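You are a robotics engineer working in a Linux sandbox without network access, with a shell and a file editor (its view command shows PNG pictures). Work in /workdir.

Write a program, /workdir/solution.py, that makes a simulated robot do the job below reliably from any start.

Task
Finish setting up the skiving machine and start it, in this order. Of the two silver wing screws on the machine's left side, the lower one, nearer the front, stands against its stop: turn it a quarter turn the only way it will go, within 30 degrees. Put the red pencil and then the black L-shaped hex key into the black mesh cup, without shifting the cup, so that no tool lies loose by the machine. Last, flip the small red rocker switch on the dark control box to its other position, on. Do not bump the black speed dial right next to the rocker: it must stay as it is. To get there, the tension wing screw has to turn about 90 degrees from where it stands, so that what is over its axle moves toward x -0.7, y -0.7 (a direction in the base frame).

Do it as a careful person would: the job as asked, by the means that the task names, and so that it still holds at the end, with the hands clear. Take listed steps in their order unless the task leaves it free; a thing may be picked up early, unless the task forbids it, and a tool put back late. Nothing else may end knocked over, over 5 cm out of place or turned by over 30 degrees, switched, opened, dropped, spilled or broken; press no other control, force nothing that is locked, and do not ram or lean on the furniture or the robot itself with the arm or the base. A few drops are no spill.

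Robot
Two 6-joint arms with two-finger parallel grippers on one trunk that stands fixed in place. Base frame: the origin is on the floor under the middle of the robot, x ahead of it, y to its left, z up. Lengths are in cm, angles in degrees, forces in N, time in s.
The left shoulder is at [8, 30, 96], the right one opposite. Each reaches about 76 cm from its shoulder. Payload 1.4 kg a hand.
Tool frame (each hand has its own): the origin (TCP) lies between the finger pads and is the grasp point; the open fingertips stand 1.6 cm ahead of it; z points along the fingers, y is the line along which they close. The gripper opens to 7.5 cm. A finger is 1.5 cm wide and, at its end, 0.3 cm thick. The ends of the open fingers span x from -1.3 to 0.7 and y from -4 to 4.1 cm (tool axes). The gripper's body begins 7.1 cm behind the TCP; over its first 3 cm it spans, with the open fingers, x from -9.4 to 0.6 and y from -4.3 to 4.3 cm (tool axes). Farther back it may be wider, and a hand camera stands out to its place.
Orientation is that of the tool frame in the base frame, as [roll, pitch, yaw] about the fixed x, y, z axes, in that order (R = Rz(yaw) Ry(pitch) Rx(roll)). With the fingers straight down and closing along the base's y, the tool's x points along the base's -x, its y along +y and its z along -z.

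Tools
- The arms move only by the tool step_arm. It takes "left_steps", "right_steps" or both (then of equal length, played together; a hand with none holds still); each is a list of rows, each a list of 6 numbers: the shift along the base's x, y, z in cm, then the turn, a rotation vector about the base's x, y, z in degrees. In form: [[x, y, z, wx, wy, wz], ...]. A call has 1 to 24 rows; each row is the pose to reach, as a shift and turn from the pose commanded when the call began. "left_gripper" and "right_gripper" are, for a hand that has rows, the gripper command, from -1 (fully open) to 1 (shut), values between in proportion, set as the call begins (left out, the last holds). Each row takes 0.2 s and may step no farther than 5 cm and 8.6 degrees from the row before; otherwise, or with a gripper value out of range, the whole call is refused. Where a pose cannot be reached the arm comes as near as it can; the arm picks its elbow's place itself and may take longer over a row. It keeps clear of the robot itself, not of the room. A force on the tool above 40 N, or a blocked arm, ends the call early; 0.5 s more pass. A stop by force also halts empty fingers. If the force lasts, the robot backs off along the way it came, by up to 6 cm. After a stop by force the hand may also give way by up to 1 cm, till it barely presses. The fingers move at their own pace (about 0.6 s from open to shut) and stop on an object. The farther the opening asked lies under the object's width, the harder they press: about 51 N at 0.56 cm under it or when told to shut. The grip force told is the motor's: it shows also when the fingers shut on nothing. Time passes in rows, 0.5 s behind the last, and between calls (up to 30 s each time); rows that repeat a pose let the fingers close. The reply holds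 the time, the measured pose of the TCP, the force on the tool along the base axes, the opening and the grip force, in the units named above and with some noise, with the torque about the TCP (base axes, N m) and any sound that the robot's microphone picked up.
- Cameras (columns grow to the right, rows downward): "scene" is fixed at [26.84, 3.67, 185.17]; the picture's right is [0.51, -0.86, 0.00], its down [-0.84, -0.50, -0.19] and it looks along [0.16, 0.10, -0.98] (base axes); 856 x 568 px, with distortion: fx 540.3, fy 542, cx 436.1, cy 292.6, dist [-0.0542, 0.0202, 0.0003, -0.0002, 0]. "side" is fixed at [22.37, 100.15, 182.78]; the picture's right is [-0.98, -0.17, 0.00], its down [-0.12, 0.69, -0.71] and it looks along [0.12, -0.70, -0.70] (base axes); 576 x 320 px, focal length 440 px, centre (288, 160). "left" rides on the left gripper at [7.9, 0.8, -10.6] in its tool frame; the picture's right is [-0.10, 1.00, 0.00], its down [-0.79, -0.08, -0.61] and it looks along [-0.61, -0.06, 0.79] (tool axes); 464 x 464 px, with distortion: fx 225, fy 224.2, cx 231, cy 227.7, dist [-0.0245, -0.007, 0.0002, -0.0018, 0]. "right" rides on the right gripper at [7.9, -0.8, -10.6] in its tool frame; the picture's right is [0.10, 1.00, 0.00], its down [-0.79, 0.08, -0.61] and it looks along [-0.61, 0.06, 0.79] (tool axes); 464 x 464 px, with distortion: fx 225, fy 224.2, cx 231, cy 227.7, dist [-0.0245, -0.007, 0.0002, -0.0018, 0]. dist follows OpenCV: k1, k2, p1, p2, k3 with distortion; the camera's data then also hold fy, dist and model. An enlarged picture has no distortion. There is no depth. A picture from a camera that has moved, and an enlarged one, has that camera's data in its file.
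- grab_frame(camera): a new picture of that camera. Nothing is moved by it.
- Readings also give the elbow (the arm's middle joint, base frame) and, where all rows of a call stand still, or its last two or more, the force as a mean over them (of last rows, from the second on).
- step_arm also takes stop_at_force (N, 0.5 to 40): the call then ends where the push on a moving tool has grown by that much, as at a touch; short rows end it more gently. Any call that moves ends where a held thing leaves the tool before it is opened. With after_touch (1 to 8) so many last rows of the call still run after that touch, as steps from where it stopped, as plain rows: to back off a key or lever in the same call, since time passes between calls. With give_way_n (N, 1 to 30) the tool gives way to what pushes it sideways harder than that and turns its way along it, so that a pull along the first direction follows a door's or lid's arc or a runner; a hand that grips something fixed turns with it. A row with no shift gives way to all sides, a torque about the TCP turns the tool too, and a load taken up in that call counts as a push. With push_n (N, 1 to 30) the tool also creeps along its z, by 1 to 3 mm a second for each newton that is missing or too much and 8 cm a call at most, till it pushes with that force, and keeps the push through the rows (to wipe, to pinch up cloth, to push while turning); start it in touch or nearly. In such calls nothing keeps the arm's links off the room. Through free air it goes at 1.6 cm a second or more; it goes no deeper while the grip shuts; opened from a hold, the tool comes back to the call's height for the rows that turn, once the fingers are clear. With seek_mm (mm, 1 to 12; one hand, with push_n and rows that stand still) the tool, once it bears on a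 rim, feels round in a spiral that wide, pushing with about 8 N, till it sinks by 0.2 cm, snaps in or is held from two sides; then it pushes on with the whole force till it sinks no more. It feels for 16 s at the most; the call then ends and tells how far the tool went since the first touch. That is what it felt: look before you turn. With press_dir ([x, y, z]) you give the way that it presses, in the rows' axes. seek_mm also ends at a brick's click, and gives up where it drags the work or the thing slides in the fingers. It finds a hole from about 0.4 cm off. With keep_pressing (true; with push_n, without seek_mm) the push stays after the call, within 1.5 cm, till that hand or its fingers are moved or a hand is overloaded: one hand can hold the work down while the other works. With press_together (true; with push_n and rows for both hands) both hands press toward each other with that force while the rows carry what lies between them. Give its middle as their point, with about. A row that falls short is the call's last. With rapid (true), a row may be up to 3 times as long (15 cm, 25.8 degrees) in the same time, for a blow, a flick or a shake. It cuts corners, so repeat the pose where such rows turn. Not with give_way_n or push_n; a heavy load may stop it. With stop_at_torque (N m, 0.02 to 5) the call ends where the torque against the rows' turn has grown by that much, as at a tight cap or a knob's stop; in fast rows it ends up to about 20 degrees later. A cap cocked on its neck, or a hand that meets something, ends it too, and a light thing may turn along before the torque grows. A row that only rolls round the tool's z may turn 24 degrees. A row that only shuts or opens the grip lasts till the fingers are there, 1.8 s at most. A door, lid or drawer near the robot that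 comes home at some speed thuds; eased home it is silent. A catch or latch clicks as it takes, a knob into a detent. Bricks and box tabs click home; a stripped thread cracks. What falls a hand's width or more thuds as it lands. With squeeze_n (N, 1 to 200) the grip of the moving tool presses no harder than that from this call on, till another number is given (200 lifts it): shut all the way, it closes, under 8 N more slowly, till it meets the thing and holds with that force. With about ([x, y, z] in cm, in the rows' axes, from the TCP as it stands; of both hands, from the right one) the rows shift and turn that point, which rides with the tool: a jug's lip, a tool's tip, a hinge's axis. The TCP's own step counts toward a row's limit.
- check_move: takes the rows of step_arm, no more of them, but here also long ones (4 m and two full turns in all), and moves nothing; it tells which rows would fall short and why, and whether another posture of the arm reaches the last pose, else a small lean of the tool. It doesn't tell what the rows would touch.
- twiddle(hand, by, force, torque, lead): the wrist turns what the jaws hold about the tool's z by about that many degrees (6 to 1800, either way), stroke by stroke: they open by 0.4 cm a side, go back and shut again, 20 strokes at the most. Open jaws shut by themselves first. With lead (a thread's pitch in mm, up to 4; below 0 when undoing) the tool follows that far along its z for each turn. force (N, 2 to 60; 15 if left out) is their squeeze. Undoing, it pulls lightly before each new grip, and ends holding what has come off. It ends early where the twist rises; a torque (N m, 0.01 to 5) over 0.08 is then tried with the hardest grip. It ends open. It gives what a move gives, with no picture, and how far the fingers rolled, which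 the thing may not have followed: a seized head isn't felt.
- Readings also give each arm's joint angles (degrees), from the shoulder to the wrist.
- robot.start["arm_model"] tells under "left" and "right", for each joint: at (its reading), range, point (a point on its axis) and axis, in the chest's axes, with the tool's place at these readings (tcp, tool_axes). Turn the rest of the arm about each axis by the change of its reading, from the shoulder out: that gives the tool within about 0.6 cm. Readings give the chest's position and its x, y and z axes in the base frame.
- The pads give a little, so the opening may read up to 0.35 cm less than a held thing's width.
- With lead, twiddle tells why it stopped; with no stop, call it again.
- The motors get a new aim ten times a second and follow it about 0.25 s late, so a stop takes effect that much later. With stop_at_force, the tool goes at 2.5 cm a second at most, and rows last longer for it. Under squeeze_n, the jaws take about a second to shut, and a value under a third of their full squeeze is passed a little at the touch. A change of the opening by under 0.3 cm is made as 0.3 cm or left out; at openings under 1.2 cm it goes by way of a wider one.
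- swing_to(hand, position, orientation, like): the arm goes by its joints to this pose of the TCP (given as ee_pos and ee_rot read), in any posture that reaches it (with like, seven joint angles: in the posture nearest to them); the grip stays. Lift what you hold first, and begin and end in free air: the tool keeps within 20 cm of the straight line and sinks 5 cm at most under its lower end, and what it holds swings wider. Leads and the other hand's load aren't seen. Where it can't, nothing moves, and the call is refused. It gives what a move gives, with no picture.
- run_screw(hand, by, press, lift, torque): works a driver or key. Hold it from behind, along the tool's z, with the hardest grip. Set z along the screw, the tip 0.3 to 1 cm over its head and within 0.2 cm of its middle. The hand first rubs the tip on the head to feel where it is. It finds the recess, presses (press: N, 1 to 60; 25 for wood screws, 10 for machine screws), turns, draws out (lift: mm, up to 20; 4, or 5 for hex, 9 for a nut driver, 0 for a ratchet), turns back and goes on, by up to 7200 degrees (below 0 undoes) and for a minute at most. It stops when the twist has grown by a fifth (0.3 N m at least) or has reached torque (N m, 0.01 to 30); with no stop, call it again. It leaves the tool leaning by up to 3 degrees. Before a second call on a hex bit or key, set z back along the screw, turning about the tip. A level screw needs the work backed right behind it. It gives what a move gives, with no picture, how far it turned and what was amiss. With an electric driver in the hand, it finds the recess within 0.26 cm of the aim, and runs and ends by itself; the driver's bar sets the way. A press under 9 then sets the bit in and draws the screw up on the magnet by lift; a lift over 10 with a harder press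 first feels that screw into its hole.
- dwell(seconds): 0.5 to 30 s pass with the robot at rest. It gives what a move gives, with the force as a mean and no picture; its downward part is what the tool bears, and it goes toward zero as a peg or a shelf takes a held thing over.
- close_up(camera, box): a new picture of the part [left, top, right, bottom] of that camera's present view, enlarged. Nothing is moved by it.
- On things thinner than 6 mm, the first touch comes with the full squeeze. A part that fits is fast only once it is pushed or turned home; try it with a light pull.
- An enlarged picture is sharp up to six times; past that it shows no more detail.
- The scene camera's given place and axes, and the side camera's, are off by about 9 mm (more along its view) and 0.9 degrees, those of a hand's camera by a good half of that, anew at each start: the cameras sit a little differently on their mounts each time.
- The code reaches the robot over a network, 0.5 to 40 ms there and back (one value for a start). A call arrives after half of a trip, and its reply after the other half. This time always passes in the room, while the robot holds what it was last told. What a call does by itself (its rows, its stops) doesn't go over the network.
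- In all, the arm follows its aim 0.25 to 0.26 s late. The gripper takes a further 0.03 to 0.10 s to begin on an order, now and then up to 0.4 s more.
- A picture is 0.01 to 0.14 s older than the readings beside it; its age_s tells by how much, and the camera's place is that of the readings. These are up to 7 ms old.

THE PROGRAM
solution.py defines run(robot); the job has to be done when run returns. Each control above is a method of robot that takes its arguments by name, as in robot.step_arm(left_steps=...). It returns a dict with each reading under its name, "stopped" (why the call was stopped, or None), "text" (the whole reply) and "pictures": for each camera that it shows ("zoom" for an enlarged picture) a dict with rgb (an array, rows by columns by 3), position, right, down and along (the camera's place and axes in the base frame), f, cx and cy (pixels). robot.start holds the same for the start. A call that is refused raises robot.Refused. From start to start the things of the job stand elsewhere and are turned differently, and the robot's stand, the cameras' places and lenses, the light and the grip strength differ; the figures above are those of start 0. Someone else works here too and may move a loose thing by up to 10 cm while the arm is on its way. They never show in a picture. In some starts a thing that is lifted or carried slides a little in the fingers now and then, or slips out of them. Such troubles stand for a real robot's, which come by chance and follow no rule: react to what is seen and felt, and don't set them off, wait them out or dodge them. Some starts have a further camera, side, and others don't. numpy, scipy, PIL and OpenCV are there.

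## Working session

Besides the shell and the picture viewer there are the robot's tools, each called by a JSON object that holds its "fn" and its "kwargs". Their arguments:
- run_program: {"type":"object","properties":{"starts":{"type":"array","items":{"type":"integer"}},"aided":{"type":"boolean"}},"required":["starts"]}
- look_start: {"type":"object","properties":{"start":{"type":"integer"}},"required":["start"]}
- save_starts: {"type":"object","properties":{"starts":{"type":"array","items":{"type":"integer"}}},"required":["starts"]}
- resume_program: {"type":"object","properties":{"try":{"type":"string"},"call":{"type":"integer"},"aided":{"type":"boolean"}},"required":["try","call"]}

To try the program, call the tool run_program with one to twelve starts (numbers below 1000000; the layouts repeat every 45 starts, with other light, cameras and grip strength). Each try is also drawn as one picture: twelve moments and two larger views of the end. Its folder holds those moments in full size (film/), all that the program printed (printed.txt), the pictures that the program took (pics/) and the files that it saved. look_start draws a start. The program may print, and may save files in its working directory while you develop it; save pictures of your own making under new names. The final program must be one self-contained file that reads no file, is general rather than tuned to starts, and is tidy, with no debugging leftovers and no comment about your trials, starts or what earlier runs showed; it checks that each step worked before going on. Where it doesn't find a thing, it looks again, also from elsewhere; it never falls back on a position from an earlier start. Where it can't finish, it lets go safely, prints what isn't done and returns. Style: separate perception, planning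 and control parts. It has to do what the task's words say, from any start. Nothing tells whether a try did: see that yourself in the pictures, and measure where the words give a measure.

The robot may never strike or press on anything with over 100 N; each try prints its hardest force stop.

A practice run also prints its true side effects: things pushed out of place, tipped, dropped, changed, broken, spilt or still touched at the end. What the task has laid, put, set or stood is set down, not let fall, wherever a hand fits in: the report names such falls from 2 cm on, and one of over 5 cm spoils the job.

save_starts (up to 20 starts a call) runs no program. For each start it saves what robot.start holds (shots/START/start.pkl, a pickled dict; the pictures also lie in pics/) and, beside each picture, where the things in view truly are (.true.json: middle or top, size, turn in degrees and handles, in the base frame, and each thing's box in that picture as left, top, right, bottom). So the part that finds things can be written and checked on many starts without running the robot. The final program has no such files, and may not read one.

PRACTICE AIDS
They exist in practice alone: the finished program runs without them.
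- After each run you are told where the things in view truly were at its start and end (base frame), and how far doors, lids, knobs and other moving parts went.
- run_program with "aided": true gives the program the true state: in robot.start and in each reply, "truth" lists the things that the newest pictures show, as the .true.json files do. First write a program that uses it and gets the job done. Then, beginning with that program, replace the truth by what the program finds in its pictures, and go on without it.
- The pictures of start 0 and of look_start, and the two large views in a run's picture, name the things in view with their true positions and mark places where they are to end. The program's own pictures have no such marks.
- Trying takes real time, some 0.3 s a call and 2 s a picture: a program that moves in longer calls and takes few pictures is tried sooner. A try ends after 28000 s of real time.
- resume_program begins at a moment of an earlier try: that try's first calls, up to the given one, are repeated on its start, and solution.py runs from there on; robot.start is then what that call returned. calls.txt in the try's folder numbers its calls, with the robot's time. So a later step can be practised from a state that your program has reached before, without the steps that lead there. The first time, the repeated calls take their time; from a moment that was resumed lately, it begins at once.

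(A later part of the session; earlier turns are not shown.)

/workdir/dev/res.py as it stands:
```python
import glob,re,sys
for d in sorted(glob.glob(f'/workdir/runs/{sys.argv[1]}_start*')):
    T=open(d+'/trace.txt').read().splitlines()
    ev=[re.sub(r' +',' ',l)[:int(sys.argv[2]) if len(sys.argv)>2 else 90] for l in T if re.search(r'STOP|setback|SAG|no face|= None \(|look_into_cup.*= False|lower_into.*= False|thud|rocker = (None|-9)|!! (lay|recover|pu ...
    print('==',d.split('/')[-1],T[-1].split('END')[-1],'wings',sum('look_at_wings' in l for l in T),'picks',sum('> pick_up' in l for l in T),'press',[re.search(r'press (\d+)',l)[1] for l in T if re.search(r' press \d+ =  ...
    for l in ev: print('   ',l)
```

{"fn": "run_program", "kwargs": {"starts": [35,36,37,45,47,48,49,50,51,52,53,54], "aided": true}}

```text
start 35: the program ran to its end; ended at 568 s after 296 calls; force stops 0; side effects: none; picture: runs/039_start35/film.png
truly, at the start (base frame, cm): tension wing screw middle [75.9, 14.5, 83.3], turned to -180.0 degrees (shut -180.0, open 180.0); pencil middle [31.7, 21.8, 78.4], turned -38.0 degrees; pen pot middle [34.7, -17.0, 82.9], turned -148.0 degrees; hex key middle [25.3, -2.5, 78.2], turned -42.0 degrees; skiver switch middle [53.2, -32.3, 83.1], turned to 9.0 degrees (shut 9.0, open -9.0); speed dial middle [53.0, -37.4, 83.4], turned to -45.0 degrees (shut -45.0, open 45.0); brown leather middle [46.4, 27.8, 78.4], turned to -0.0 degrees (shut 0.0, open 80.0); tan leather pocket middle [49.5, 28.0, 78.4], turned -86.0 degrees; brown leather middle [52.5, 28.2, 78.4], turned to -0.0 degrees (shut 0.0, open 80.0); brown leather middle [56.5, 28.9, 78.4], turned to -0.0 degrees (shut 0.0, open 80.0); chestnut trial strip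 middle [51.0, 17.5, 78.1], turned -94.0 degrees; chestnut leather pocket middle [59.5, 28.5, 78.4], turned -97.0 degrees; chestnut leather offcut middle [55.0, -16.4, 78.1], turned -140.0 degrees; brown leather middle [62.5, 28.1, 78.4], turned to -0.0 degrees (shut 0.0, open 80.0); tan leather offcut middle [53.5, 11.6, 78.1], turned -60.0 degrees; roller tilt knob middle [60.9, 12.3, 82.9], turned to 0.0 degrees (shut -180.0, open 180.0)
truly, at the end (base frame, cm): tension wing screw middle [75.9, 14.5, 83.3], turned to -91.3 degrees (shut -180.0, open 180.0); pencil middle [34.6, -15.1, 85.7], turned 122.0 degrees; pen pot middle [34.7, -17.0, 82.9], turned -148.0 degrees; hex key middle [33.8, -16.2, 83.0], turned -116.0 degrees; skiver switch middle [53.2, -32.3, 83.1], turned to -9.0 degrees (shut 9.0, open -9.0); speed dial middle [53.0, -37.4, 83.4], turned to -45.0 degrees (shut -45.0, open 45.0); brown leather middle [46.7, 27.7, 78.4], turned to -0.0 degrees (shut 0.0, open 80.0); burnishing wheel middle [63.0, -50.8, 87.5], turned to 0.0 degrees (shut 0.0, open 360.0); tan leather pocket middle [49.7, 27.9, 78.4], turned -86.0 degrees
truly, parts that move: tension wing screw turns from -180 (shut) to 180 (open) degrees: -180 at the start, -180 to -91.3 on the way, -91.3 at the end; skiver switch turns from 9 (shut) to -9 (open) degrees: 9 at the start, -9 to 9 on the way, -9 at the end; speed dial turns from -45 (shut) to 45 (open) degrees: -45 at the start, -45 to -45 on the way, -45 at the end; brown leather turns from 0 (shut) to 80 (open) degrees: -0 at the start, -0 to -0 on the way, -0 at the end; brown leather turns from 0 (shut) to 80 (open) degrees: -0 at the start, -0 to -0 on the way, -0 at the end; brown leather turns from 0 (shut) to 80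 (open) degrees: -0 at the start, -0 to -0 on the way, -0 at the end; brown leather turns from 0 (shut) to 80 (open) degrees: -0 at the start, -0 to -0 on the way, -0 at the end; roller tilt knob turns from -180 (shut) to 180 (open) degrees: 0 at the start, 0 to 0 on the way, 0 at the end
All done.

start 36: the program ran to its end; ended at 449 s after 233 calls; force stops 0; side effects: none; picture: runs/039_start36/film.png
truly, at the start (base frame, cm): tension wing screw middle [75.9, 14.5, 83.3], turned to -180.0 degrees (shut -180.0, open 180.0); pencil middle [35.0, 10.8, 78.4], turned 121.0 degrees; pen pot middle [42.3, -17.8, 82.9], turned -100.0 degrees; hex key middle [24.5, 3.8, 78.2], turned -75.0 degrees; skiver switch middle [53.2, -32.3, 83.1], turned to 9.0 degrees (shut 9.0, open -9.0); speed dial middle [53.0, -37.4, 83.4], turned to -45.0 degrees (shut -45.0, open 45.0); brown leather middle [46.4, 27.8, 78.4], turned to -0.0 degrees (shut 0.0, open 80.0); tan leather pocket middle [49.5, 28.0, 78.4], turned -86.0 degrees; brown leather middle [52.5, 28.2, 78.4], turned to -0.0 degrees (shut 0.0, open 80.0); brown leather middle [56.5, 28.9, 78.4], turned to -0.0 degrees (shut 0.0, open 80.0); chestnut trial strip middle [51.0, 17.5, 78.1], turned -94.0 degrees; chestnut leather pocket middle [59.5, 28.5, 78.4], turned -97.0 degrees; chestnut leather offcut middle [59.1, -20.0, 78.1], turned -140.0 degrees; brown leather middle [62.5, 28.1, 78.4], turned to -0.0 degrees (shut 0.0, open 80.0); roller tilt knob middle [60.9, 12.3, 82.9], turned to 0.0 degrees (shut -180.0, open 180.0); brown leather middle [66.5, 27.5, 78.4], turned to 0.0 degrees (shut 0.0, open 80.0)
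truly, at the end (base frame, cm): tension wing screw middle [75.9, 14.5, 83.3], turned to -81.4 degrees (shut -180.0, open 180.0); pencil middle [43.0, -16.3, 85.5], turned -97.0 degrees; pen pot middle [42.3, -17.7, 82.9], turned -100.0 degrees; hex key middle [41.9, -16.5, 83.2], turned -121.0 degrees; skiver switch middle [53.2, -32.3, 83.1], turned to -9.0 degrees (shut 9.0, open -9.0); speed dial middle [53.0, -37.4, 83.4], turned to -45.0 degrees (shut -45.0, open 45.0)
truly, parts that move: tension wing screw turns from -180 (shut) to 180 (open) degrees: -180 at the start, -180 to -81.4 on the way, -81.4 at the end; skiver switch turns from 9 (shut) to -9 (open) degrees: 9 at the start, -9 to 9 on the way, -9 at the end; speed dial turns from -45 (shut) to 45 (open) degrees: -45 at the start, -45 to -45 on the way, -45 at the end; brown leather turns from 0 (shut) to 80 (open) degrees: -0 at the start, -0 to -0 on the way, -0 at the end; brown leather turns from 0 (shut) to 80 (open) degrees: -0 at the start, -0 to -0 on the way, -0 at the end; brown leather turns from 0 (shut) to 80 (open) degrees: -0 at the start, -0 to -0 on the way, -0 at the end; brown leather turns from 0 (shut) to 80 (open) degrees: -0 at the start, -0 to -0 on the way, -0 at the end; roller tilt knob turns from -180 (shut) to 180 (open) degrees: 0 at the start, 0 to 0 on the way, 0 at the end
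All done.

start 37: the program ran to its end; ended at 559 s after 299 calls; force stops 0; side effects: none; picture: runs/039_start37/film.png
truly, at the start (base frame, cm): tension wing screw middle [57.5, 56.9, 83.3], turned to -180.0 degrees (shut -180.0, open 180.0); pencil middle [32.5, 18.2, 78.4], turned -149.0 degrees; pen pot middle [53.0, 17.0, 82.9], turned -115.0 degrees; hex key middle [40.7, -4.2, 78.2], turned -173.0 degrees; skiver switch middle [74.6, 7.7, 83.1], turned to 9.0 degrees (shut 9.0, open -9.0); speed dial middle [78.1, 4.0, 83.4], turned to -45.0 degrees (shut -45.0, open 45.0); tan back panel middle [27.1, 68.8, 78.4], turned -43.0 degrees; gridded work mat middle [21.9, 69.3, 78.1], turned -45.0 degrees; brown leather middle [33.6, 53.3, 78.4], turned to -0.0 degrees (shut 0.0, open 80.0); brown leather middle [31.3, 50.0, 78.4], turned to -0.0 degrees (shut 0.0, open 80.0); chestnut leather pocket middle [36.1, 55.2, 78.4], turned -52.0 degrees; tan leather pocket middle [29.3, 47.7, 78.4], turned -41.0 degrees; brown leather middle [38.4, 57.0, 78.4], turned to -0.0 degrees (shut 0.0, open 80.0); brown leather middle [27.3, 45.4, 78.4], turned to -0.0 degrees (shut 0.0, open 80.0); brown leather middle [41.7, 59.4, 78.4], turned to 0.0 degrees (shut 0.0, open 80.0); black leather middle [38.0, 70.6, 78.4], turned to 0.0 degrees (shut 0.0, open 80.0)
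truly, at the end (base frame, cm): tension wing screw middle [57.5, 56.9, 83.3], turned to -93.8 degrees (shut -180.0, open 180.0); pencil middle [52.6, 18.6, 85.5], turned -96.0 degrees; pen pot middle [53.0, 17.0, 82.9], turned -115.0 degrees; hex key middle [53.0, 17.0, 82.1], turned -9.0 degrees; skiver switch middle [74.6, 7.7, 83.1], turned to -9.0 degrees (shut 9.0, open -9.0); speed dial middle [78.1, 4.0, 83.4], turned to -45.0 degrees (shut -45.0, open 45.0); foot lift lever middle [57.7, 44.5, 103.7], turned to -0.0 degrees (shut 0.0, open 60.0); thickness dial middle [65.8, 47.1, 108.0], turned to 0.0 degrees (shut -60.0, open 120.0); brown leather middle [53.6, 42.4, 87.9], turned to 0.6 degrees (shut 0.0, open 80.0); tan leather pocket middle [55.6, 44.4, 89.2], turned -45.0 degrees; presser foot middle [62.5, 45.1, 95.3], slid to 0.06 (shut 0.0, open 0.8); brown leather middle [57.5, 46.3, 90.4], turned to -0.5 degrees (shut 0.0, open 80.0); roller tilt knob middle [48.5, 44.7, 82.9], turned to 0.0 degrees (shut -180.0, open 180.0); small knurled knob middle [54.2, 40.6, 83.9], turned to 0.0 degrees (shut -180.0, open 180.0); chestnut trial strip middle [37.8, 41.4, 78.1], turned -49.0 degrees; emery roller middle [61.0, 44.8, 88.7], turned to 1337.4 degrees (shut 0.0, open 360.0)
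truly, parts that move: tension wing screw turns from -180 (shut) to 180 (open) degrees: -180 at the start, -180 to -93.8 on the way, -93.8 at the end; skiver switch turns from 9 (shut) to -9 (open) degrees: 9 at the start, -9 to 9 on the way, -9 at the end; speed dial turns from -45 (shut) to 45 (open) degrees: -45 at the start, -45 to -45 on the way, -45 at the end; brown leather turns from 0 (shut) to 80 (open) degrees: -0 at the start, -0 to -0 on the way, -0 at the end; brown leather turns from 0 (shut) to 80 (open) degrees: -0 at the start, -0 to -0 on the way, -0 at the end; brown leather turns from 0 (shut) to 80 (open) degrees: -0 at the start, -0 to -0 on the way, 0 at the end; brown leather turns from 0 (shut) to 80 (open) degrees: -0 at the start, -0 to -0 on the way, -0 at the end; brown leather turns from 0 (shut) to 80 (open) degrees: 0 at the start, 0 to 0 on the way, 0 at the end
All done.

start 45: the program ran to its end; ended at 498 s after 264 calls; force stops 0; side effects: none; picture: runs/039_start45/film.png
truly, at the start (base frame, cm): tension wing screw middle [57.5, 49.8, 83.3], turned to -180.0 degrees (shut -180.0, open 180.0); pencil middle [30.2, 19.0, 78.4], turned -52.0 degrees; pen pot middle [58.3, -9.8, 82.9], turned 157.0 degrees; hex key middle [38.7, 3.9, 78.2], turned 4.0 degrees; skiver switch middle [74.6, 0.6, 83.1], turned to 9.0 degrees (shut 9.0, open -9.0); speed dial middle [78.1, -3.1, 83.4], turned to -45.0 degrees (shut -45.0, open 45.0); chestnut trial strip middle [37.8, 34.3, 78.1], turned -49.0 degrees; tan leather offcut middle [42.9, 25.9, 78.1], turned -15.0 degrees; roller tilt knob middle [48.5, 37.6, 82.9], turned to 0.0 degrees (shut -180.0, open 180.0); brown leather middle [53.6, 35.3,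 87.9], turned to 0.6 degrees (shut 0.0, open 80.0); roller height knob middle [48.7, 37.8, 80.1], turned to 0.0 degrees (shut -180.0, open 180.0); small knurled knob middle [54.2, 33.5, 83.9], turned to 0.0 degrees (shut -180.0, open 180.0); tan leather pocket middle [55.6, 37.3, 89.2], turned -45.0 degrees; tan leather pocket middle [29.3, 40.7, 78.4], turned -41.0 degrees; brown leather middle [27.3, 38.3, 78.4], turned to -0.0 degrees (shut 0.0, open 80.0); brown leather middle [31.3, 42.9, 78.4], turned to -0.0 degrees (shut 0.0, open 80.0)
truly, at the end (base frame, cm): tension wing screw middle [57.5, 49.8, 83.3], turned to -94.9 degrees (shut -180.0, open 180.0); pencil middle [57.0, -11.5, 85.8], turned -88.0 degrees; pen pot middle [58.2, -9.8, 82.9], turned 157.0 degrees; hex key middle [58.2, -9.9, 82.2], turned 10.0 degrees; skiver switch middle [74.6, 0.7, 83.1], turned to -9.0 degrees (shut 9.0, open -9.0); speed dial middle [78.1, -3.1, 83.4], turned to -45.0 degrees (shut -45.0, open 45.0); foot lift lever middle [57.7, 37.5, 103.7], turned to -0.0 degrees (shut 0.0, open 60.0); thickness dial middle [65.8, 40.0, 108.0], turned to 0.0 degrees (shut -60.0, open 120.0); tan leather pocket middle [55.6, 37.3, 89.2], turned -45.0 degrees; brown leather middle [53.6, 35.3, 87.9], turned to 0.6 degrees (shut 0.0, open 80.0); brown leather middle [57.5, 39.2, 90.4], turned to -0.5 degrees (shut 0.0, open 80.0); presser foot middle [62.5, 38.1, 95.3], slid to 0.06 (shut 0.0, open 0.8); roller tilt knob middle [48.5, 37.6, 82.9], turned to 0.0 degrees (shut -180.0, open 180.0); emery roller middle [61.0, 37.7, 88.7], turned to 1328.6 degrees (shut 0.0, open 360.0); tan leather pocket middle [29.4, 40.7, 78.4], turned -41.0 degrees; small knurled knob middle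 [54.2, 33.5, 83.9], turned to 0.0 degrees (shut -180.0, open 180.0)
truly, parts that move: tension wing screw turns from -180 (shut) to 180 (open) degrees: -180 at the start, -180 to -94.9 on the way, -94.9 at the end; skiver switch turns from 9 (shut) to -9 (open) degrees: 9 at the start, -9 to 9 on the way, -9 at the end; speed dial turns from -45 (shut) to 45 (open) degrees: -45 at the start, -45 to -45 on the way, -45 at the end; roller tilt knob turns from -180 (shut) to 180 (open) degrees: 0 at the start, 0 to 0 on the way, 0 at the end; brown leather turns from 0 (shut) to 80 (open) degrees: 0.6 at the start, 0.6 to 0.6 on the way, 0.6 at the end; roller height knob turns from -180 (shut) to 180 (open) degrees: 0 at the start, 0 to 0 on the way, 0 at the end; small knurled knob turns from -180 (shut) to 180 (open) degrees: 0 at the start, 0 to 0 on the way, 0 at the end; brown leather turns from 0 (shut) to 80 (open) degrees: -0 at the start, -0 to -0 on the way, -0 at the end
All done.

start 47: the program ran to its end; ended at 446 s after 238 calls; force stops 0; side effects: none; picture: runs/039_start47/film.png
truly, at the start (base frame, cm): tension wing screw middle [57.5, 49.8, 83.3], turned to -180.0 degrees (shut -180.0, open 180.0); pencil middle [33.2, 12.4, 78.4], turned 62.0 degrees; pen pot middle [57.6, -7.0, 82.9], turned -134.0 degrees; hex key middle [40.7, -4.4, 78.2], turned -157.0 degrees; skiver switch middle [74.6, 0.6, 83.1], turned to 9.0 degrees (shut 9.0, open -9.0); speed dial middle [78.1, -3.1, 83.4], turned to -45.0 degrees (shut -45.0, open 45.0); tan back panel middle [27.1, 61.7, 78.4], turned -43.0 degrees; gridded work mat middle [21.9, 62.2, 78.1], turned -45.0 degrees; black leather middle [38.0, 63.5, 78.4],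 turned to 0.0 degrees (shut 0.0, open 80.0); chestnut leather pocket middle [36.1, 48.1, 78.4], turned -52.0 degrees; black leather strap middle [34.3, 67.5, 78.4], turned 43.0 degrees; brown leather middle [33.6, 46.2, 78.4], turned to -0.0 degrees (shut 0.0, open 80.0); brown leather middle [38.4, 49.9, 78.4], turned to -0.0 degrees (shut 0.0, open 80.0); brown leather middle [41.7, 52.3, 78.4], turned to 0.0 degrees (shut 0.0, open 80.0); brown leather middle [31.3, 42.9, 78.4], turned to -0.0 degrees (shut 0.0, open 80.0); black leather middle [30.5, 71.6, 78.4], turned to -0.0 degrees (shut 0.0, open 80.0)
truly, at the end (base frame, cm): tension wing screw middle [57.5, 49.8, 83.3], turned to -95.1 degrees (shut -180.0, open 180.0); pencil middle [56.9, -8.5, 85.5], turned 85.0 degrees; pen pot middle [57.6, -7.0, 82.9], turned -133.0 degrees; hex key middle [57.6, -6.6, 82.1], turned 22.0 degrees; skiver switch middle [74.6, 0.7, 83.1], turned to -9.0 degrees (shut 9.0, open -9.0); speed dial middle [78.1, -3.1, 83.4], turned to -45.0 degrees (shut -45.0, open 45.0); foot lift lever middle [57.7, 37.5, 103.7], turned to -0.0 degrees (shut 0.0, open 60.0); thickness dial middle [65.8, 40.0, 108.0], turned to 0.0 degrees (shut -60.0, open 120.0); tan leather pocket middle [55.6, 37.3, 89.2], turned -45.0 degrees; brown leather middle [53.6, 35.3, 87.9], turned to 0.6 degrees (shut 0.0, open 80.0); brown leather middle [57.5, 39.2, 90.4], turned to -0.5 degrees (shut 0.0, open 80.0); presser foot middle [62.5, 38.1, 95.3], slid to 0.06 (shut 0.0, open 0.8); roller tilt knob middle [48.5, 37.6, 82.9], turned to 0.0 degrees (shut -180.0, open 180.0); brown leather middle [31.3, 42.9, 78.4], turned to -0.0 degrees (shut 0.0, open 80.0); tan leather pocket middle [29.3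, 40.7, 78.4], turned -41.0 degrees; brown leather middle [27.3, 38.3, 78.4], turned to -0.0 degrees (shut 0.0, open 80.0)
truly, parts that move: tension wing screw turns from -180 (shut) to 180 (open) degrees: -180 at the start, -180 to -95.1 on the way, -95.1 at the end; skiver switch turns from 9 (shut) to -9 (open) degrees: 9 at the start, -9 to 9 on the way, -9 at the end; speed dial turns from -45 (shut) to 45 (open) degrees: -45 at the start, -45 to -45 on the way, -45 at the end; black leather turns from 0 (shut) to 80 (open) degrees: 0 at the start, 0 to 0 on the way, 0 at the end; brown leather turns from 0 (shut) to 80 (open) degrees: -0 at the start, -0 to -0 on the way, 0 at the end; brown leather turns from 0 (shut) to 80 (open) degrees: -0 at the start, -0 to -0 on the way, 0 at the end; brown leather turns from 0 (shut) to 80 (open) degrees: 0 at the start, 0 to 0 on the way, -0 at the end; brown leather turns from 0 (shut) to 80 (open) degrees: -0 at the start, -0 to -0 on the way, -0 at the end
All done.

start 48: the program ran to its end; ended at 450 s after 233 calls; force stops 0; side effects: none; picture: runs/039_start48/film.png
truly, at the start (base frame, cm): tension wing screw middle [75.9, 14.5, 83.3], turned to -180.0 degrees (shut -180.0, open 180.0); pencil middle [36.5, 12.6, 78.4], turned 80.0 degrees; pen pot middle [46.4, -26.7, 82.9], turned -143.0 degrees; hex key middle [25.2, -13.9, 78.2], turned 94.0 degrees; skiver switch middle [53.2, -32.3, 83.1], turned to 9.0 degrees (shut 9.0, open -9.0); speed dial middle [53.0, -37.4, 83.4], turned to -45.0 degrees (shut -45.0, open 45.0); brown leather middle [46.4, 27.8, 78.4], turned to -0.0 degrees (shut 0.0, open 80.0); tan leather pocket middle [49.5, 28.0, 78.4], turned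 -86.0 degrees; brown leather middle [52.5, 28.2, 78.4], turned to -0.0 degrees (shut 0.0, open 80.0); brown leather middle [56.5, 28.9, 78.4], turned to -0.0 degrees (shut 0.0, open 80.0); chestnut trial strip middle [51.0, 17.5, 78.1], turned -94.0 degrees; chestnut leather pocket middle [59.5, 28.5, 78.4], turned -97.0 degrees; chestnut leather offcut middle [58.1, -20.0, 78.1], turned -140.0 degrees; brown leather middle [62.5, 28.1, 78.4], turned to -0.0 degrees (shut 0.0, open 80.0); roller tilt knob middle [60.9, 12.3, 82.9], turned to 0.0 degrees (shut -180.0, open 180.0); brown leather middle [66.5, 27.5, 78.4], turned to 0.0 degrees (shut 0.0, open 80.0)
truly, at the end (base frame, cm): tension wing screw middle [75.9, 14.5, 83.3], turned to -80.4 degrees (shut -180.0, open 180.0); pencil middle [44.2, -26.4, 85.8], turned 135.0 degrees; pen pot middle [46.4, -26.6, 82.9], turned -143.0 degrees; hex key middle [45.5, -25.7, 82.8], turned 30.0 degrees; skiver switch middle [53.2, -32.3, 83.1], turned to -9.0 degrees (shut 9.0, open -9.0); speed dial middle [53.0, -37.4, 83.4], turned to -45.0 degrees (shut -45.0, open 45.0); brown leather middle [46.5, 27.8, 78.4], turned to -0.0 degrees (shut 0.0, open 80.0)
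truly, parts that move: tension wing screw turns from -180 (shut) to 180 (open) degrees: -180 at the start, -180 to -80.4 on the way, -80.4 at the end; skiver switch turns from 9 (shut) to -9 (open) degrees: 9 at the start, -9 to 9 on the way, -9 at the end; speed dial turns from -45 (shut) to 45 (open) degrees: -45 at the start, -45 to -45 on the way, -45 at the end; brown leather turns from 0 (shut) to 80 (open) degrees: -0 at the start, -0 to -0 on the way, -0 at the end; brown leather turns from 0 (shut) to 80 (open) degrees: -0 at the start, -0 to -0 on the way, -0 at the end; brown leather turns from 0 (shut) to 80 (open) degrees: -0 at the start, -0 to -0 on the way, -0 at the end; brown leather turns from 0 (shut) to 80 (open) degrees: -0 at the start, -0 to -0 on the way, -0 at the end; roller tilt knob turns from -180 (shut) to 180 (open) degrees: 0 at the start, 0 to 0 on the way, 0 at the end
All done.

start 49: the program ran to its end; ended at 623 s after 319 calls; force stops 0; side effects: none; picture: runs/039_start49/film.png
truly, at the start (base frame, cm): tension wing screw middle [75.9, 14.5, 83.3], turned to -180.0 degrees (shut -180.0, open 180.0); pencil middle [28.5, 15.3, 78.4], turned -128.0 degrees; pen pot middle [32.0, -12.1, 82.9], turned -1.0 degrees; hex key middle [21.9, -0.6, 78.2], turned 14.0 degrees; skiver switch middle [53.2, -32.3, 83.1], turned to 9.0 degrees (shut 9.0, open -9.0); speed dial middle [53.0, -37.4, 83.4], turned to -45.0 degrees (shut -45.0, open 45.0); brown leather middle [46.4, 27.8, 78.4], turned to -0.0 degrees (shut 0.0, open 80.0); tan leather pocket middle [49.5, 28.0, 78.4], turned -86.0 degrees; brown leather middle [52.5, 28.2, 78.4], turned to -0.0 degrees (shut 0.0, open 80.0); chestnut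 leather offcut middle [48.4, -20.0, 78.1], turned -140.0 degrees; brown leather middle [56.5, 28.9, 78.4], turned to -0.0 degrees (shut 0.0, open 80.0); chestnut trial strip middle [51.0, 17.5, 78.1], turned -94.0 degrees; chestnut leather pocket middle [59.5, 28.5, 78.4], turned -97.0 degrees; brown leather middle [62.5, 28.1, 78.4], turned to -0.0 degrees (shut 0.0, open 80.0); tan leather offcut middle [46.9, 8.0, 78.1], turned -60.0 degrees; roller tilt knob middle [60.9, 12.3, 82.9], turned to 0.0 degrees (shut -180.0, open 180.0)
truly, at the end (base frame, cm): tension wing screw middle [75.9, 14.5, 83.3], turned to -82.2 degrees (shut -180.0, open 180.0); pencil middle [33.1, -10.7, 85.5], turned -108.0 degrees; pen pot middle [32.0, -12.0, 82.9], turned -1.0 degrees; hex key middle [32.0, -12.0, 82.0], turned -179.0 degrees; skiver switch middle [53.2, -32.3, 83.1], turned to -9.0 degrees (shut 9.0, open -9.0); speed dial middle [53.0, -37.4, 83.4], turned to -45.0 degrees (shut -45.0, open 45.0); burnishing wheel middle [63.0, -50.8, 87.5], turned to 0.0 degrees (shut 0.0, open 360.0)
truly, parts that move: tension wing screw turns from -180 (shut) to 180 (open) degrees: -180 at the start, -180 to -82.2 on the way, -82.2 at the end; skiver switch turns from 9 (shut) to -9 (open) degrees: 9 at the start, -9 to 9 on the way, -9 at the end; speed dial turns from -45 (shut) to 45 (open) degrees: -45 at the start, -45 to -45 on the way, -45 at the end; brown leather turns from 0 (shut) to 80 (open) degrees: -0 at the start, -0 to -0 on the way, -0 at the end; brown leather turns from 0 (shut) to 80 (open) degrees: -0 at the start, -0 to -0 on the way, -0 at the end; brown leather turns from 0 (shut) to 80 (open) degrees: -0 at the start, -0 to -0 on the way, -0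 at the end; brown leather turns from 0 (shut) to 80 (open) degrees: -0 at the start, -0 to -0 on the way, -0 at the end; roller tilt knob turns from -180 (shut) to 180 (open) degrees: 0 at the start, 0 to 0 on the way, 0 at the end
All done.

start 50: the program ran to its end; ended at 477 s after 238 calls; force stops 0; side effects: none; picture: runs/039_start50/film.png
truly, at the start (base frame, cm): tension wing screw middle [57.5, 56.9, 83.3], turned to -180.0 degrees (shut -180.0, open 180.0); pencil middle [22.3, 21.8, 78.4], turned -151.0 degrees; pen pot middle [48.5, -0.4, 82.9], turned 120.0 degrees; hex key middle [32.0, 5.3, 78.2], turned -141.0 degrees; skiver switch middle [74.6, 7.7, 83.1], turned to 9.0 degrees (shut 9.0, open -9.0); speed dial middle [78.1, 4.0, 83.4], turned to -45.0 degrees (shut -45.0, open 45.0); tan back panel middle [27.1, 68.8, 78.4], turned -43.0 degrees; brown leather middle [33.6, 53.3, 78.4], turned to -0.0 degrees (shut 0.0, open 80.0); gridded work mat middle [21.9, 69.3, 78.1], turned -45.0 degrees; brown leather middle [31.3, 50.0, 78.4], turned to -0.0 degrees (shut 0.0, open 80.0); chestnut leather pocket middle [36.1, 55.2, 78.4], turned -52.0 degrees; tan leather pocket middle [29.3, 47.7, 78.4], turned -41.0 degrees; brown leather middle [38.4, 57.0, 78.4], turned to -0.0 degrees (shut 0.0, open 80.0); brown leather middle [27.3, 45.4, 78.4], turned to -0.0 degrees (shut 0.0, open 80.0); brown leather middle [41.7, 59.4, 78.4], turned to 0.0 degrees (shut 0.0, open 80.0); black leather middle [38.0, 70.6, 78.4], turned to 0.0 degrees (shut 0.0, open 80.0)
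truly, at the end (base frame, cm): tension wing screw middle [57.5, 56.9, 83.3], turned to -94.9 degrees (shut -180.0, open 180.0); pencil middle [49.2, -2.0, 85.6], turned 89.0 degrees; pen pot middle [48.5, -0.4, 82.9], turned 120.0 degrees; hex key middle [48.6, 0.1, 82.1], turned 145.0 degrees; skiver switch middle [74.6, 7.7, 83.1], turned to -9.0 degrees (shut 9.0, open -9.0); speed dial middle [78.1, 4.0, 83.4], turned to -45.0 degrees (shut -45.0, open 45.0); foot lift lever middle [57.7, 44.5, 103.7], turned to -0.0 degrees (shut 0.0, open 60.0); thickness dial middle [65.8, 47.1, 108.0], turned to 0.0 degrees (shut -60.0, open 120.0); brown leather middle [53.6, 42.4, 87.9], turned to 0.6 degrees (shut 0.0, open 80.0); tan leather pocket middle [55.6, 44.4, 89.2], turned -45.0 degrees; presser foot middle [62.5, 45.1, 95.3], slid to 0.06 (shut 0.0, open 0.8); brown leather middle [57.5, 46.3, 90.4], turned to -0.5 degrees (shut 0.0, open 80.0); roller tilt knob middle [48.5, 44.7, 82.9], turned to 0.0 degrees (shut -180.0, open 180.0); small knurled knob middle [54.2, 40.6, 83.9], turned to 0.0 degrees (shut -180.0, open 180.0); emery roller middle [61.0, 44.8, 88.7], turned to 1426.5 degrees (shut 0.0, open 360.0); chestnut trial strip middle [37.8, 41.4, 78.1], turned -49.0 degrees
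truly, parts that move: tension wing screw turns from -180 (shut) to 180 (open) degrees: -180 at the start, -180 to -94.9 on the way, -94.9 at the end; skiver switch turns from 9 (shut) to -9 (open) degrees: 9 at the start, -9 to 9 on the way, -9 at the end; speed dial turns from -45 (shut) to 45 (open) degrees: -45 at the start, -45 to -45 on the way, -45 at the end; brown leather turns from 0 (shut) to 80 (open) degrees: -0 at the start, -0 to -0 on the way, -0 at the end; brown leather turns from 0 (shut) to 80 (open) degrees: -0 at the start, -0 to -0 on the way, 0 at the end; brown leather turns from 0 (shut) to 80 (open) degrees: -0 at the start, -0 to -0 on the way, -0 at the end; brown leather turns from 0 (shut) to 80 (open) degrees: -0 at the start, -0 to -0 on the way, -0 at the end; brown leather turns from 0 (shut) to 80 (open) degrees: 0 at the start, 0 to 0 on the way, 0 at the end
All done.

start 51: the program ran to its end; ended at 593 s after 300 calls; force stops 0; side effects: none; picture: runs/039_start51/film.png
truly, at the start (base frame, cm): tension wing screw middle [75.9, 14.5, 83.3], turned to -180.0 degrees (shut -180.0, open 180.0); pencil middle [34.1, 13.8, 78.4], turned 8.0 degrees; pen pot middle [41.9, -7.5, 82.9], turned -8.0 degrees; hex key middle [26.3, -7.3, 78.2], turned 3.0 degrees; skiver switch middle [53.2, -32.3, 83.1], turned to 9.0 degrees (shut 9.0, open -9.0); speed dial middle [53.0, -37.4, 83.4], turned to -45.0 degrees (shut -45.0, open 45.0); brown leather middle [46.4, 27.8, 78.4], turned to -0.0 degrees (shut 0.0, open 80.0); tan leather pocket middle [49.5, 28.0, 78.4], turned -86.0 degrees; brown leather middle [52.5, 28.2, 78.4], turned to -0.0 degrees (shut 0.0, open 80.0); chestnut leather offcut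 middle [50.2, -20.0, 78.1], turned -140.0 degrees; chestnut trial strip middle [51.0, 17.5, 78.1], turned -94.0 degrees; brown leather middle [56.5, 28.9, 78.4], turned to -0.0 degrees (shut 0.0, open 80.0); chestnut leather pocket middle [59.5, 28.5, 78.4], turned -97.0 degrees; brown leather middle [62.5, 28.1, 78.4], turned to -0.0 degrees (shut 0.0, open 80.0); tan leather offcut middle [48.7, 8.0, 78.1], turned -60.0 degrees; roller tilt knob middle [60.9, 12.3, 82.9], turned to 0.0 degrees (shut -180.0, open 180.0)
truly, at the end (base frame, cm): tension wing screw middle [75.9, 14.5, 83.3], turned to -80.4 degrees (shut -180.0, open 180.0); pencil middle [43.7, -6.8, 85.7], turned 54.0 degrees; pen pot middle [41.9, -7.4, 82.9], turned -8.0 degrees; hex key middle [42.1, -8.0, 82.3], turned 141.0 degrees; skiver switch middle [53.2, -32.3, 83.1], turned to -9.0 degrees (shut 9.0, open -9.0); speed dial middle [53.0, -37.4, 83.4], turned to -45.0 degrees (shut -45.0, open 45.0); burnishing wheel middle [63.0, -50.8, 87.5], turned to 0.0 degrees (shut 0.0, open 360.0)
truly, parts that move: tension wing screw turns from -180 (shut) to 180 (open) degrees: -180 at the start, -180 to -80.4 on the way, -80.4 at the end; skiver switch turns from 9 (shut) to -9 (open) degrees: 9 at the start, -9 to 9 on the way, -9 at the end; speed dial turns from -45 (shut) to 45 (open) degrees: -45 at the start, -45 to -45 on the way, -45 at the end; brown leather turns from 0 (shut) to 80 (open) degrees: -0 at the start, -0 to -0 on the way, -0 at the end; brown leather turns from 0 (shut) to 80 (open) degrees: -0 at the start, -0 to -0 on the way, -0 at the end; brown leather turns from 0 (shut) to 80 (open) degrees: -0 at the start, -0 to -0 on the way, -0 at the end; brown leather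 turns from 0 (shut) to 80 (open) degrees: -0 at the start, -0 to -0 on the way, -0 at the end; roller tilt knob turns from -180 (shut) to 180 (open) degrees: 0 at the start, 0 to 0 on the way, 0 at the end
All done.

start 52: the program ran to its end; ended at 508 s after 254 calls; force stops 0; side effects: none; picture: runs/039_start52/film.png
truly, at the start (base frame, cm): tension wing screw middle [75.9, 14.5, 83.3], turned to -180.0 degrees (shut -180.0, open 180.0); pencil middle [31.5, 16.7, 78.4], turned -84.0 degrees; pen pot middle [33.5, -10.0, 82.9], turned -37.0 degrees; hex key middle [22.3, 0.2, 78.2], turned 20.0 degrees; skiver switch middle [53.2, -32.3, 83.1], turned to 9.0 degrees (shut 9.0, open -9.0); speed dial middle [53.0, -37.4, 83.4], turned to -45.0 degrees (shut -45.0, open 45.0); brown leather middle [46.4, 27.8, 78.4], turned to -0.0 degrees (shut 0.0, open 80.0); tan leather pocket middle [49.5, 28.0, 78.4], turned -86.0 degrees; chestnut leather offcut middle [45.7, -20.0, 78.1], turned -140.0 degrees; brown leather middle [52.5, 28.2, 78.4], turned to -0.0 degrees (shut 0.0, open 80.0); brown leather middle [56.5, 28.9, 78.4], turned to -0.0 degrees (shut 0.0, open 80.0); chestnut trial strip middle [51.0, 17.5, 78.1], turned -94.0 degrees; chestnut leather pocket middle [59.5, 28.5, 78.4], turned -97.0 degrees; tan leather offcut middle [44.2, 8.0, 78.1], turned -60.0 degrees; brown leather middle [62.5, 28.1, 78.4], turned to -0.0 degrees (shut 0.0, open 80.0); brown leather middle [66.5, 27.5, 78.4], turned to 0.0 degrees (shut 0.0, open 80.0)
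truly, at the end (base frame, cm): tension wing screw middle [75.9, 14.5, 83.3], turned to -82.5 degrees (shut -180.0, open 180.0); pencil middle [35.2, -8.6, 85.7], turned -96.0 degrees; pen pot middle [33.5, -9.9, 82.9], turned -37.0 degrees; hex key middle [33.4, -8.5, 83.1], turned -172.0 degrees; skiver switch middle [53.2, -32.3, 83.1], turned to -9.0 degrees (shut 9.0, open -9.0); speed dial middle [53.0, -37.4, 83.4], turned to -45.0 degrees (shut -45.0, open 45.0); burnishing wheel middle [63.0, -50.8, 87.5], turned to 0.0 degrees (shut 0.0, open 360.0); brown leather middle [46.5, 27.8, 78.4], turned to -0.0 degrees (shut 0.0, open 80.0)
truly, parts that move: tension wing screw turns from -180 (shut) to 180 (open) degrees: -180 at the start, -180 to -82.5 on the way, -82.5 at the end; skiver switch turns from 9 (shut) to -9 (open) degrees: 9 at the start, -9 to 9 on the way, -9 at the end; speed dial turns from -45 (shut) to 45 (open) degrees: -45 at the start, -45 to -45 on the way, -45 at the end; brown leather turns from 0 (shut) to 80 (open) degrees: -0 at the start, -0 to -0 on the way, -0 at the end; brown leather turns from 0 (shut) to 80 (open) degrees: -0 at the start, -0 to -0 on the way, -0 at the end; brown leather turns from 0 (shut) to 80 (open) degrees: -0 at the start, -0 to -0 on the way, -0 at the end; brown leather turns from 0 (shut) to 80 (open) degrees: -0 at the start, -0 to -0 on the way, -0 at the end; brown leather turns from 0 (shut) to 80 (open) degrees: 0 at the start, 0 to 0 on the way, 0 at the end
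All done.

start 53: the program ran to its end; ended at 493 s after 265 calls; force stops 0; side effects: none; picture: runs/039_start53/film.png
truly, at the start (base frame, cm): tension wing screw middle [75.9, 9.5, 83.3], turned to -180.0 degrees (shut -180.0, open 180.0); pencil middle [44.4, -12.9, 78.4], turned -19.0 degrees; pen pot middle [44.4, -35.7, 82.9], turned 41.0 degrees; hex key middle [22.4, -19.7, 78.2], turned -44.0 degrees; skiver switch middle [53.2, -37.3, 83.1], turned to 9.0 degrees (shut 9.0, open -9.0); speed dial middle [53.0, -42.4, 83.4], turned to -45.0 degrees (shut -45.0, open 45.0); brown leather middle [46.4, 22.8, 78.4], turned to -0.0 degrees (shut 0.0, open 80.0); tan leather pocket middle [49.5, 23.0, 78.4], turned -86.0 degrees; brown leather middle [52.5, 23.2, 78.4], turned to -0.0 degrees (shut 0.0, open 80.0); brown leather middle [56.5, 23.9, 78.4], turned to -0.0 degrees (shut 0.0, open 80.0); chestnut leather pocket middle [59.5, 23.5, 78.4], turned -97.0 degrees; chestnut trial strip middle [51.0, 12.5, 78.1], turned -94.0 degrees; brown leather middle [62.5, 23.1, 78.4], turned to -0.0 degrees (shut 0.0, open 80.0); gridded work mat middle [59.5, 43.5, 78.1], turned -90.0 degrees; chestnut leather offcut middle [55.0, -31.8, 78.1], turned -142.0 degrees; tan back panel middle [62.8, 39.5, 78.4], turned -88.0 degrees
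truly, at the end (base frame, cm): tension wing screw middle [75.9, 9.5, 83.3], turned to -80.3 degrees (shut -180.0, open 180.0); pencil middle [45.0, -37.3, 85.6], turned -86.0 degrees; pen pot middle [44.4, -35.7, 82.9], turned 42.0 degrees; hex key middle [44.3, -35.5, 82.1], turned 167.0 degrees; skiver switch middle [53.2, -37.3, 83.1], turned to -9.0 degrees (shut 9.0, open -9.0); speed dial middle [53.0, -42.4, 83.4], turned to -45.0 degrees (shut -45.0, open 45.0)
truly, parts that move: tension wing screw turns from -180 (shut) to 180 (open) degrees: -180 at the start, -180 to -80.3 on the way, -80.3 at the end; skiver switch turns from 9 (shut) to -9 (open) degrees: 9 at the start, -9 to 9 on the way, -9 at the end; speed dial turns from -45 (shut) to 45 (open) degrees: -45 at the start, -45 to -45 on the way, -45 at the end; brown leather turns from 0 (shut) to 80 (open) degrees: -0 at the start, -0 to -0 on the way, -0 at the end; brown leather turns from 0 (shut) to 80 (open) degrees: -0 at the start, -0 to -0 on the way, -0 at the end; brown leather turns from 0 (shut) to 80 (open) degrees: -0 at the start, -0 to -0 on the way, -0 at the end; brown leather turns from 0 (shut) to 80 (open) degrees: -0 at the start, -0 to -0 on the way, -0 at the end; spindle feed knob turns from -180 (shut) to 180 (open) degrees: 0 at the start, 0 to 0 on the way, 0 at the end
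All done.

start 54: the program ran to its end; ended at 544 s after 284 calls; force stops 0; side effects: none; picture: runs/039_start54/film.png
truly, at the start (base frame, cm): tension wing screw middle [75.9, 14.5, 83.3], turned to -180.0 degrees (shut -180.0, open 180.0); pencil middle [31.7, 13.0, 78.4], turned -48.0 degrees; pen pot middle [34.2, -27.9, 82.9], turned -61.0 degrees; hex key middle [21.6, -3.8, 78.2], turned -90.0 degrees; skiver switch middle [53.2, -32.3, 83.1], turned to 9.0 degrees (shut 9.0, open -9.0); speed dial middle [53.0, -37.4, 83.4], turned to -45.0 degrees (shut -45.0, open 45.0); brown leather middle [46.4, 27.8, 78.4], turned to -0.0 degrees (shut 0.0, open 80.0); tan leather pocket middle [49.5, 28.0, 78.4], turned -86.0 degrees; chestnut leather offcut middle [45.5, -20.0, 78.1], turned -140.0 degrees; brown leather middle [52.5, 28.2, 78.4], turned to -0.0 degrees (shut 0.0, open 80.0); brown leather middle [56.5, 28.9, 78.4], turned to -0.0 degrees (shut 0.0, open 80.0); chestnut trial strip middle [51.0, 17.5, 78.1], turned -94.0 degrees; chestnut leather pocket middle [59.5, 28.5, 78.4], turned -97.0 degrees; tan leather offcut middle [44.0, 8.0, 78.1], turned -60.0 degrees; brown leather middle [62.5, 28.1, 78.4], turned to -0.0 degrees (shut 0.0, open 80.0); roller tilt knob middle [60.9, 12.3, 82.9], turned to 0.0 degrees (shut -180.0, open 180.0)
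truly, at the end (base frame, cm): tension wing screw middle [75.9, 14.5, 83.3], turned to -81.3 degrees (shut -180.0, open 180.0); pencil middle [34.1, -26.2, 85.6], turned 88.0 degrees; pen pot middle [34.2, -27.9, 82.9], turned -61.0 degrees; hex key middle [34.3, -26.4, 83.0], turned -55.0 degrees; skiver switch middle [53.2, -32.3, 83.1], turned to -9.0 degrees (shut 9.0, open -9.0); speed dial middle [53.0, -37.4, 83.4], turned to -45.0 degrees (shut -45.0, open 45.0); brown leather middle [46.5, 27.8, 78.4], turned to -0.0 degrees (shut 0.0, open 80.0); burnishing wheel middle [63.0, -50.8, 87.5], turned to 0.0 degrees (shut 0.0, open 360.0)
truly, parts that move: tension wing screw turns from -180 (shut) to 180 (open) degrees: -180 at the start, -180 to -81.3 on the way, -81.3 at the end; skiver switch turns from 9 (shut) to -9 (open) degrees: 9 at the start, -9 to 9 on the way, -9 at the end; speed dial turns from -45 (shut) to 45 (open) degrees: -45 at the start, -45 to -45 on the way, -45 at the end; brown leather turns from 0 (shut) to 80 (open) degrees: -0 at the start, -0 to -0 on the way, -0 at the end; brown leather turns from 0 (shut) to 80 (open) degrees: -0 at the start, -0 to -0 on the way, -0 at the end; brown leather turns from 0 (shut) to 80 (open) degrees: -0 at the start, -0 to -0 on the way, -0 at the end; brown leather turns from 0 (shut) to 80 (open) degrees: -0 at the start, -0 to -0 on the way, -0 at the end; roller tilt knob turns from -180 (shut) to 180 (open) degrees: 0 at the start, 0 to 0 on the way, 0 at the end
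All done.
```

```bash
cd /workdir; python3 dev/res.py 039 120
```

```text
== 039_start35  cpu 71 t 567.8 wings 2 picks 5 press ['3']
    114 STOP stopped in row 10 (left hand): the held thing left the tool; the commanded pose is now the measured one <[32.1 
    115 setback the pencil is not between the fingers
    219 STOP stopped in row 9 (right hand): the held thing left the tool; the commanded pose is now the measured one <[35.7 
    220 setback the hex key is not between the fingers
== 039_start36  cpu 54 t 449.2 wings 2 picks 2 press ['7']
== 039_start37  cpu 66 t 558.8 wings 2 picks 5 press ['3']
    136 spot L hex key = None (0.20) T[40.7, -4.2, 78.2] -173.0 0 [78.0, 78.5]
    143 spot L hex key = None (0.47 0.51) T[40.7, -4.2, 78.2] -173.0 0 [78.0, 78.5]
    147 spot L hex key = None (0.71 0.41) T[40.7, -4.2, 78.2] -173.0 0 [78.0, 78.5]
    150 spot L hex key = None (0.45 0.30) T[40.7, -4.2, 78.2] -173.0 0 [78.0, 78.5]
    169 setback the hex key is not where it was
    193 STOP stopped in row 12 (left hand): the held thing left the tool; the commanded pose is now the measured one <[43.9 
    194 setback the hex key is not between the fingers
== 039_start45  cpu 50 t 497.7 wings 2 picks 4 press ['7']
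    105 setback the pencil is not where it was
    127 STOP stopped in row 11 (right hand): the held thing left the tool; the commanded pose is now the measured one <[31. 
    128 setback the pencil is not between the fingers
    248 spot L control box = None (29/0.49 28/0.49) T[74.6, 0.6, 83.1] 9.0
== 039_start47  cpu 39 t 446.2 wings 2 picks 2 press ['7']
== 039_start48  cpu 57 t 449.9 wings 2 picks 2 press ['3']
== 039_start49  cpu 76 t 622.9 wings 2 picks 5 press ['5']
    186 STOP left hand out of reach, approached as far as the arm can: row 6 (row 6: the arm would meet the robot's body; sh
    187 STOP left hand out of reach, approached as far as the arm can: row 1 (row 1: the arm would meet the robot's body; sh
    188 setback the hex key is not between the fingers
    209 STOP left hand out of reach, approached as far as the arm can: row 6 (row 6: the arm would meet the robot's body; sh
    210 STOP left hand out of reach, approached as far as the arm can: row 1 (row 1: the arm would meet the robot's body; sh
    211 setback the hex key is not between the fingers
    216 STOP left hand out of reach, approached as far as the arm can: row 6 (row 6: the arm would meet the robot's body; sh
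== 039_start50  cpu 46 t 476.5 wings 2 picks 3 press ['7']
    103 setback the pencil is not where it was
    123 measure_load L pencil = 1.15 SAG ((6.00 0.74)) T[26.3, 18.0, 90.4] -152.0 40 [89.1, 91.7] <[28.1 19.4 92.7] -151> ai
    135 measure_load L pencil = 0.19 SAG ((7.00 0.92)) T[48.0, -1.5, 99.2] 91.0 89 [90.9, 107.6] <[ 46.1 -1.4 103.4] 124> ai
== 039_start51  cpu 75 t 592.7 wings 3 picks 4 press ['3']
    41 !! ratchet the fingers are not on the collar
    231 setback the hex key is not where it was
== 039_start52  cpu 61 t 508.4 wings 2 picks 3 press ['5']
== 039_start53  cpu 63 t 493.4 wings 2 picks 4 press ['3']
    119 setback the pencil is not where it was
    148 measure_load R pencil = 1.14 SAG ((6.00 0.92)) T[43.9, -36.7, 99.1] -84.0 78 [90.6, 107.6] <[ 44.7 -36. 102. ] 55> a
    154 measure_load R pencil = 0.10 SAG ((6.50 0.93)) T[44.0, -36.8, 99.0] -87.0 73 [90.7, 107.3] <[ 44.8 -36.5 101.9] 70> 
== 039_start54  cpu 68 t 544.5 wings 2 picks 4 press ['3']
    181 STOP stopped in row 9 (right hand): the held thing left the tool; the commanded pose is now the measured one <[23.2 
    182 setback the hex key is not between the fingers
```

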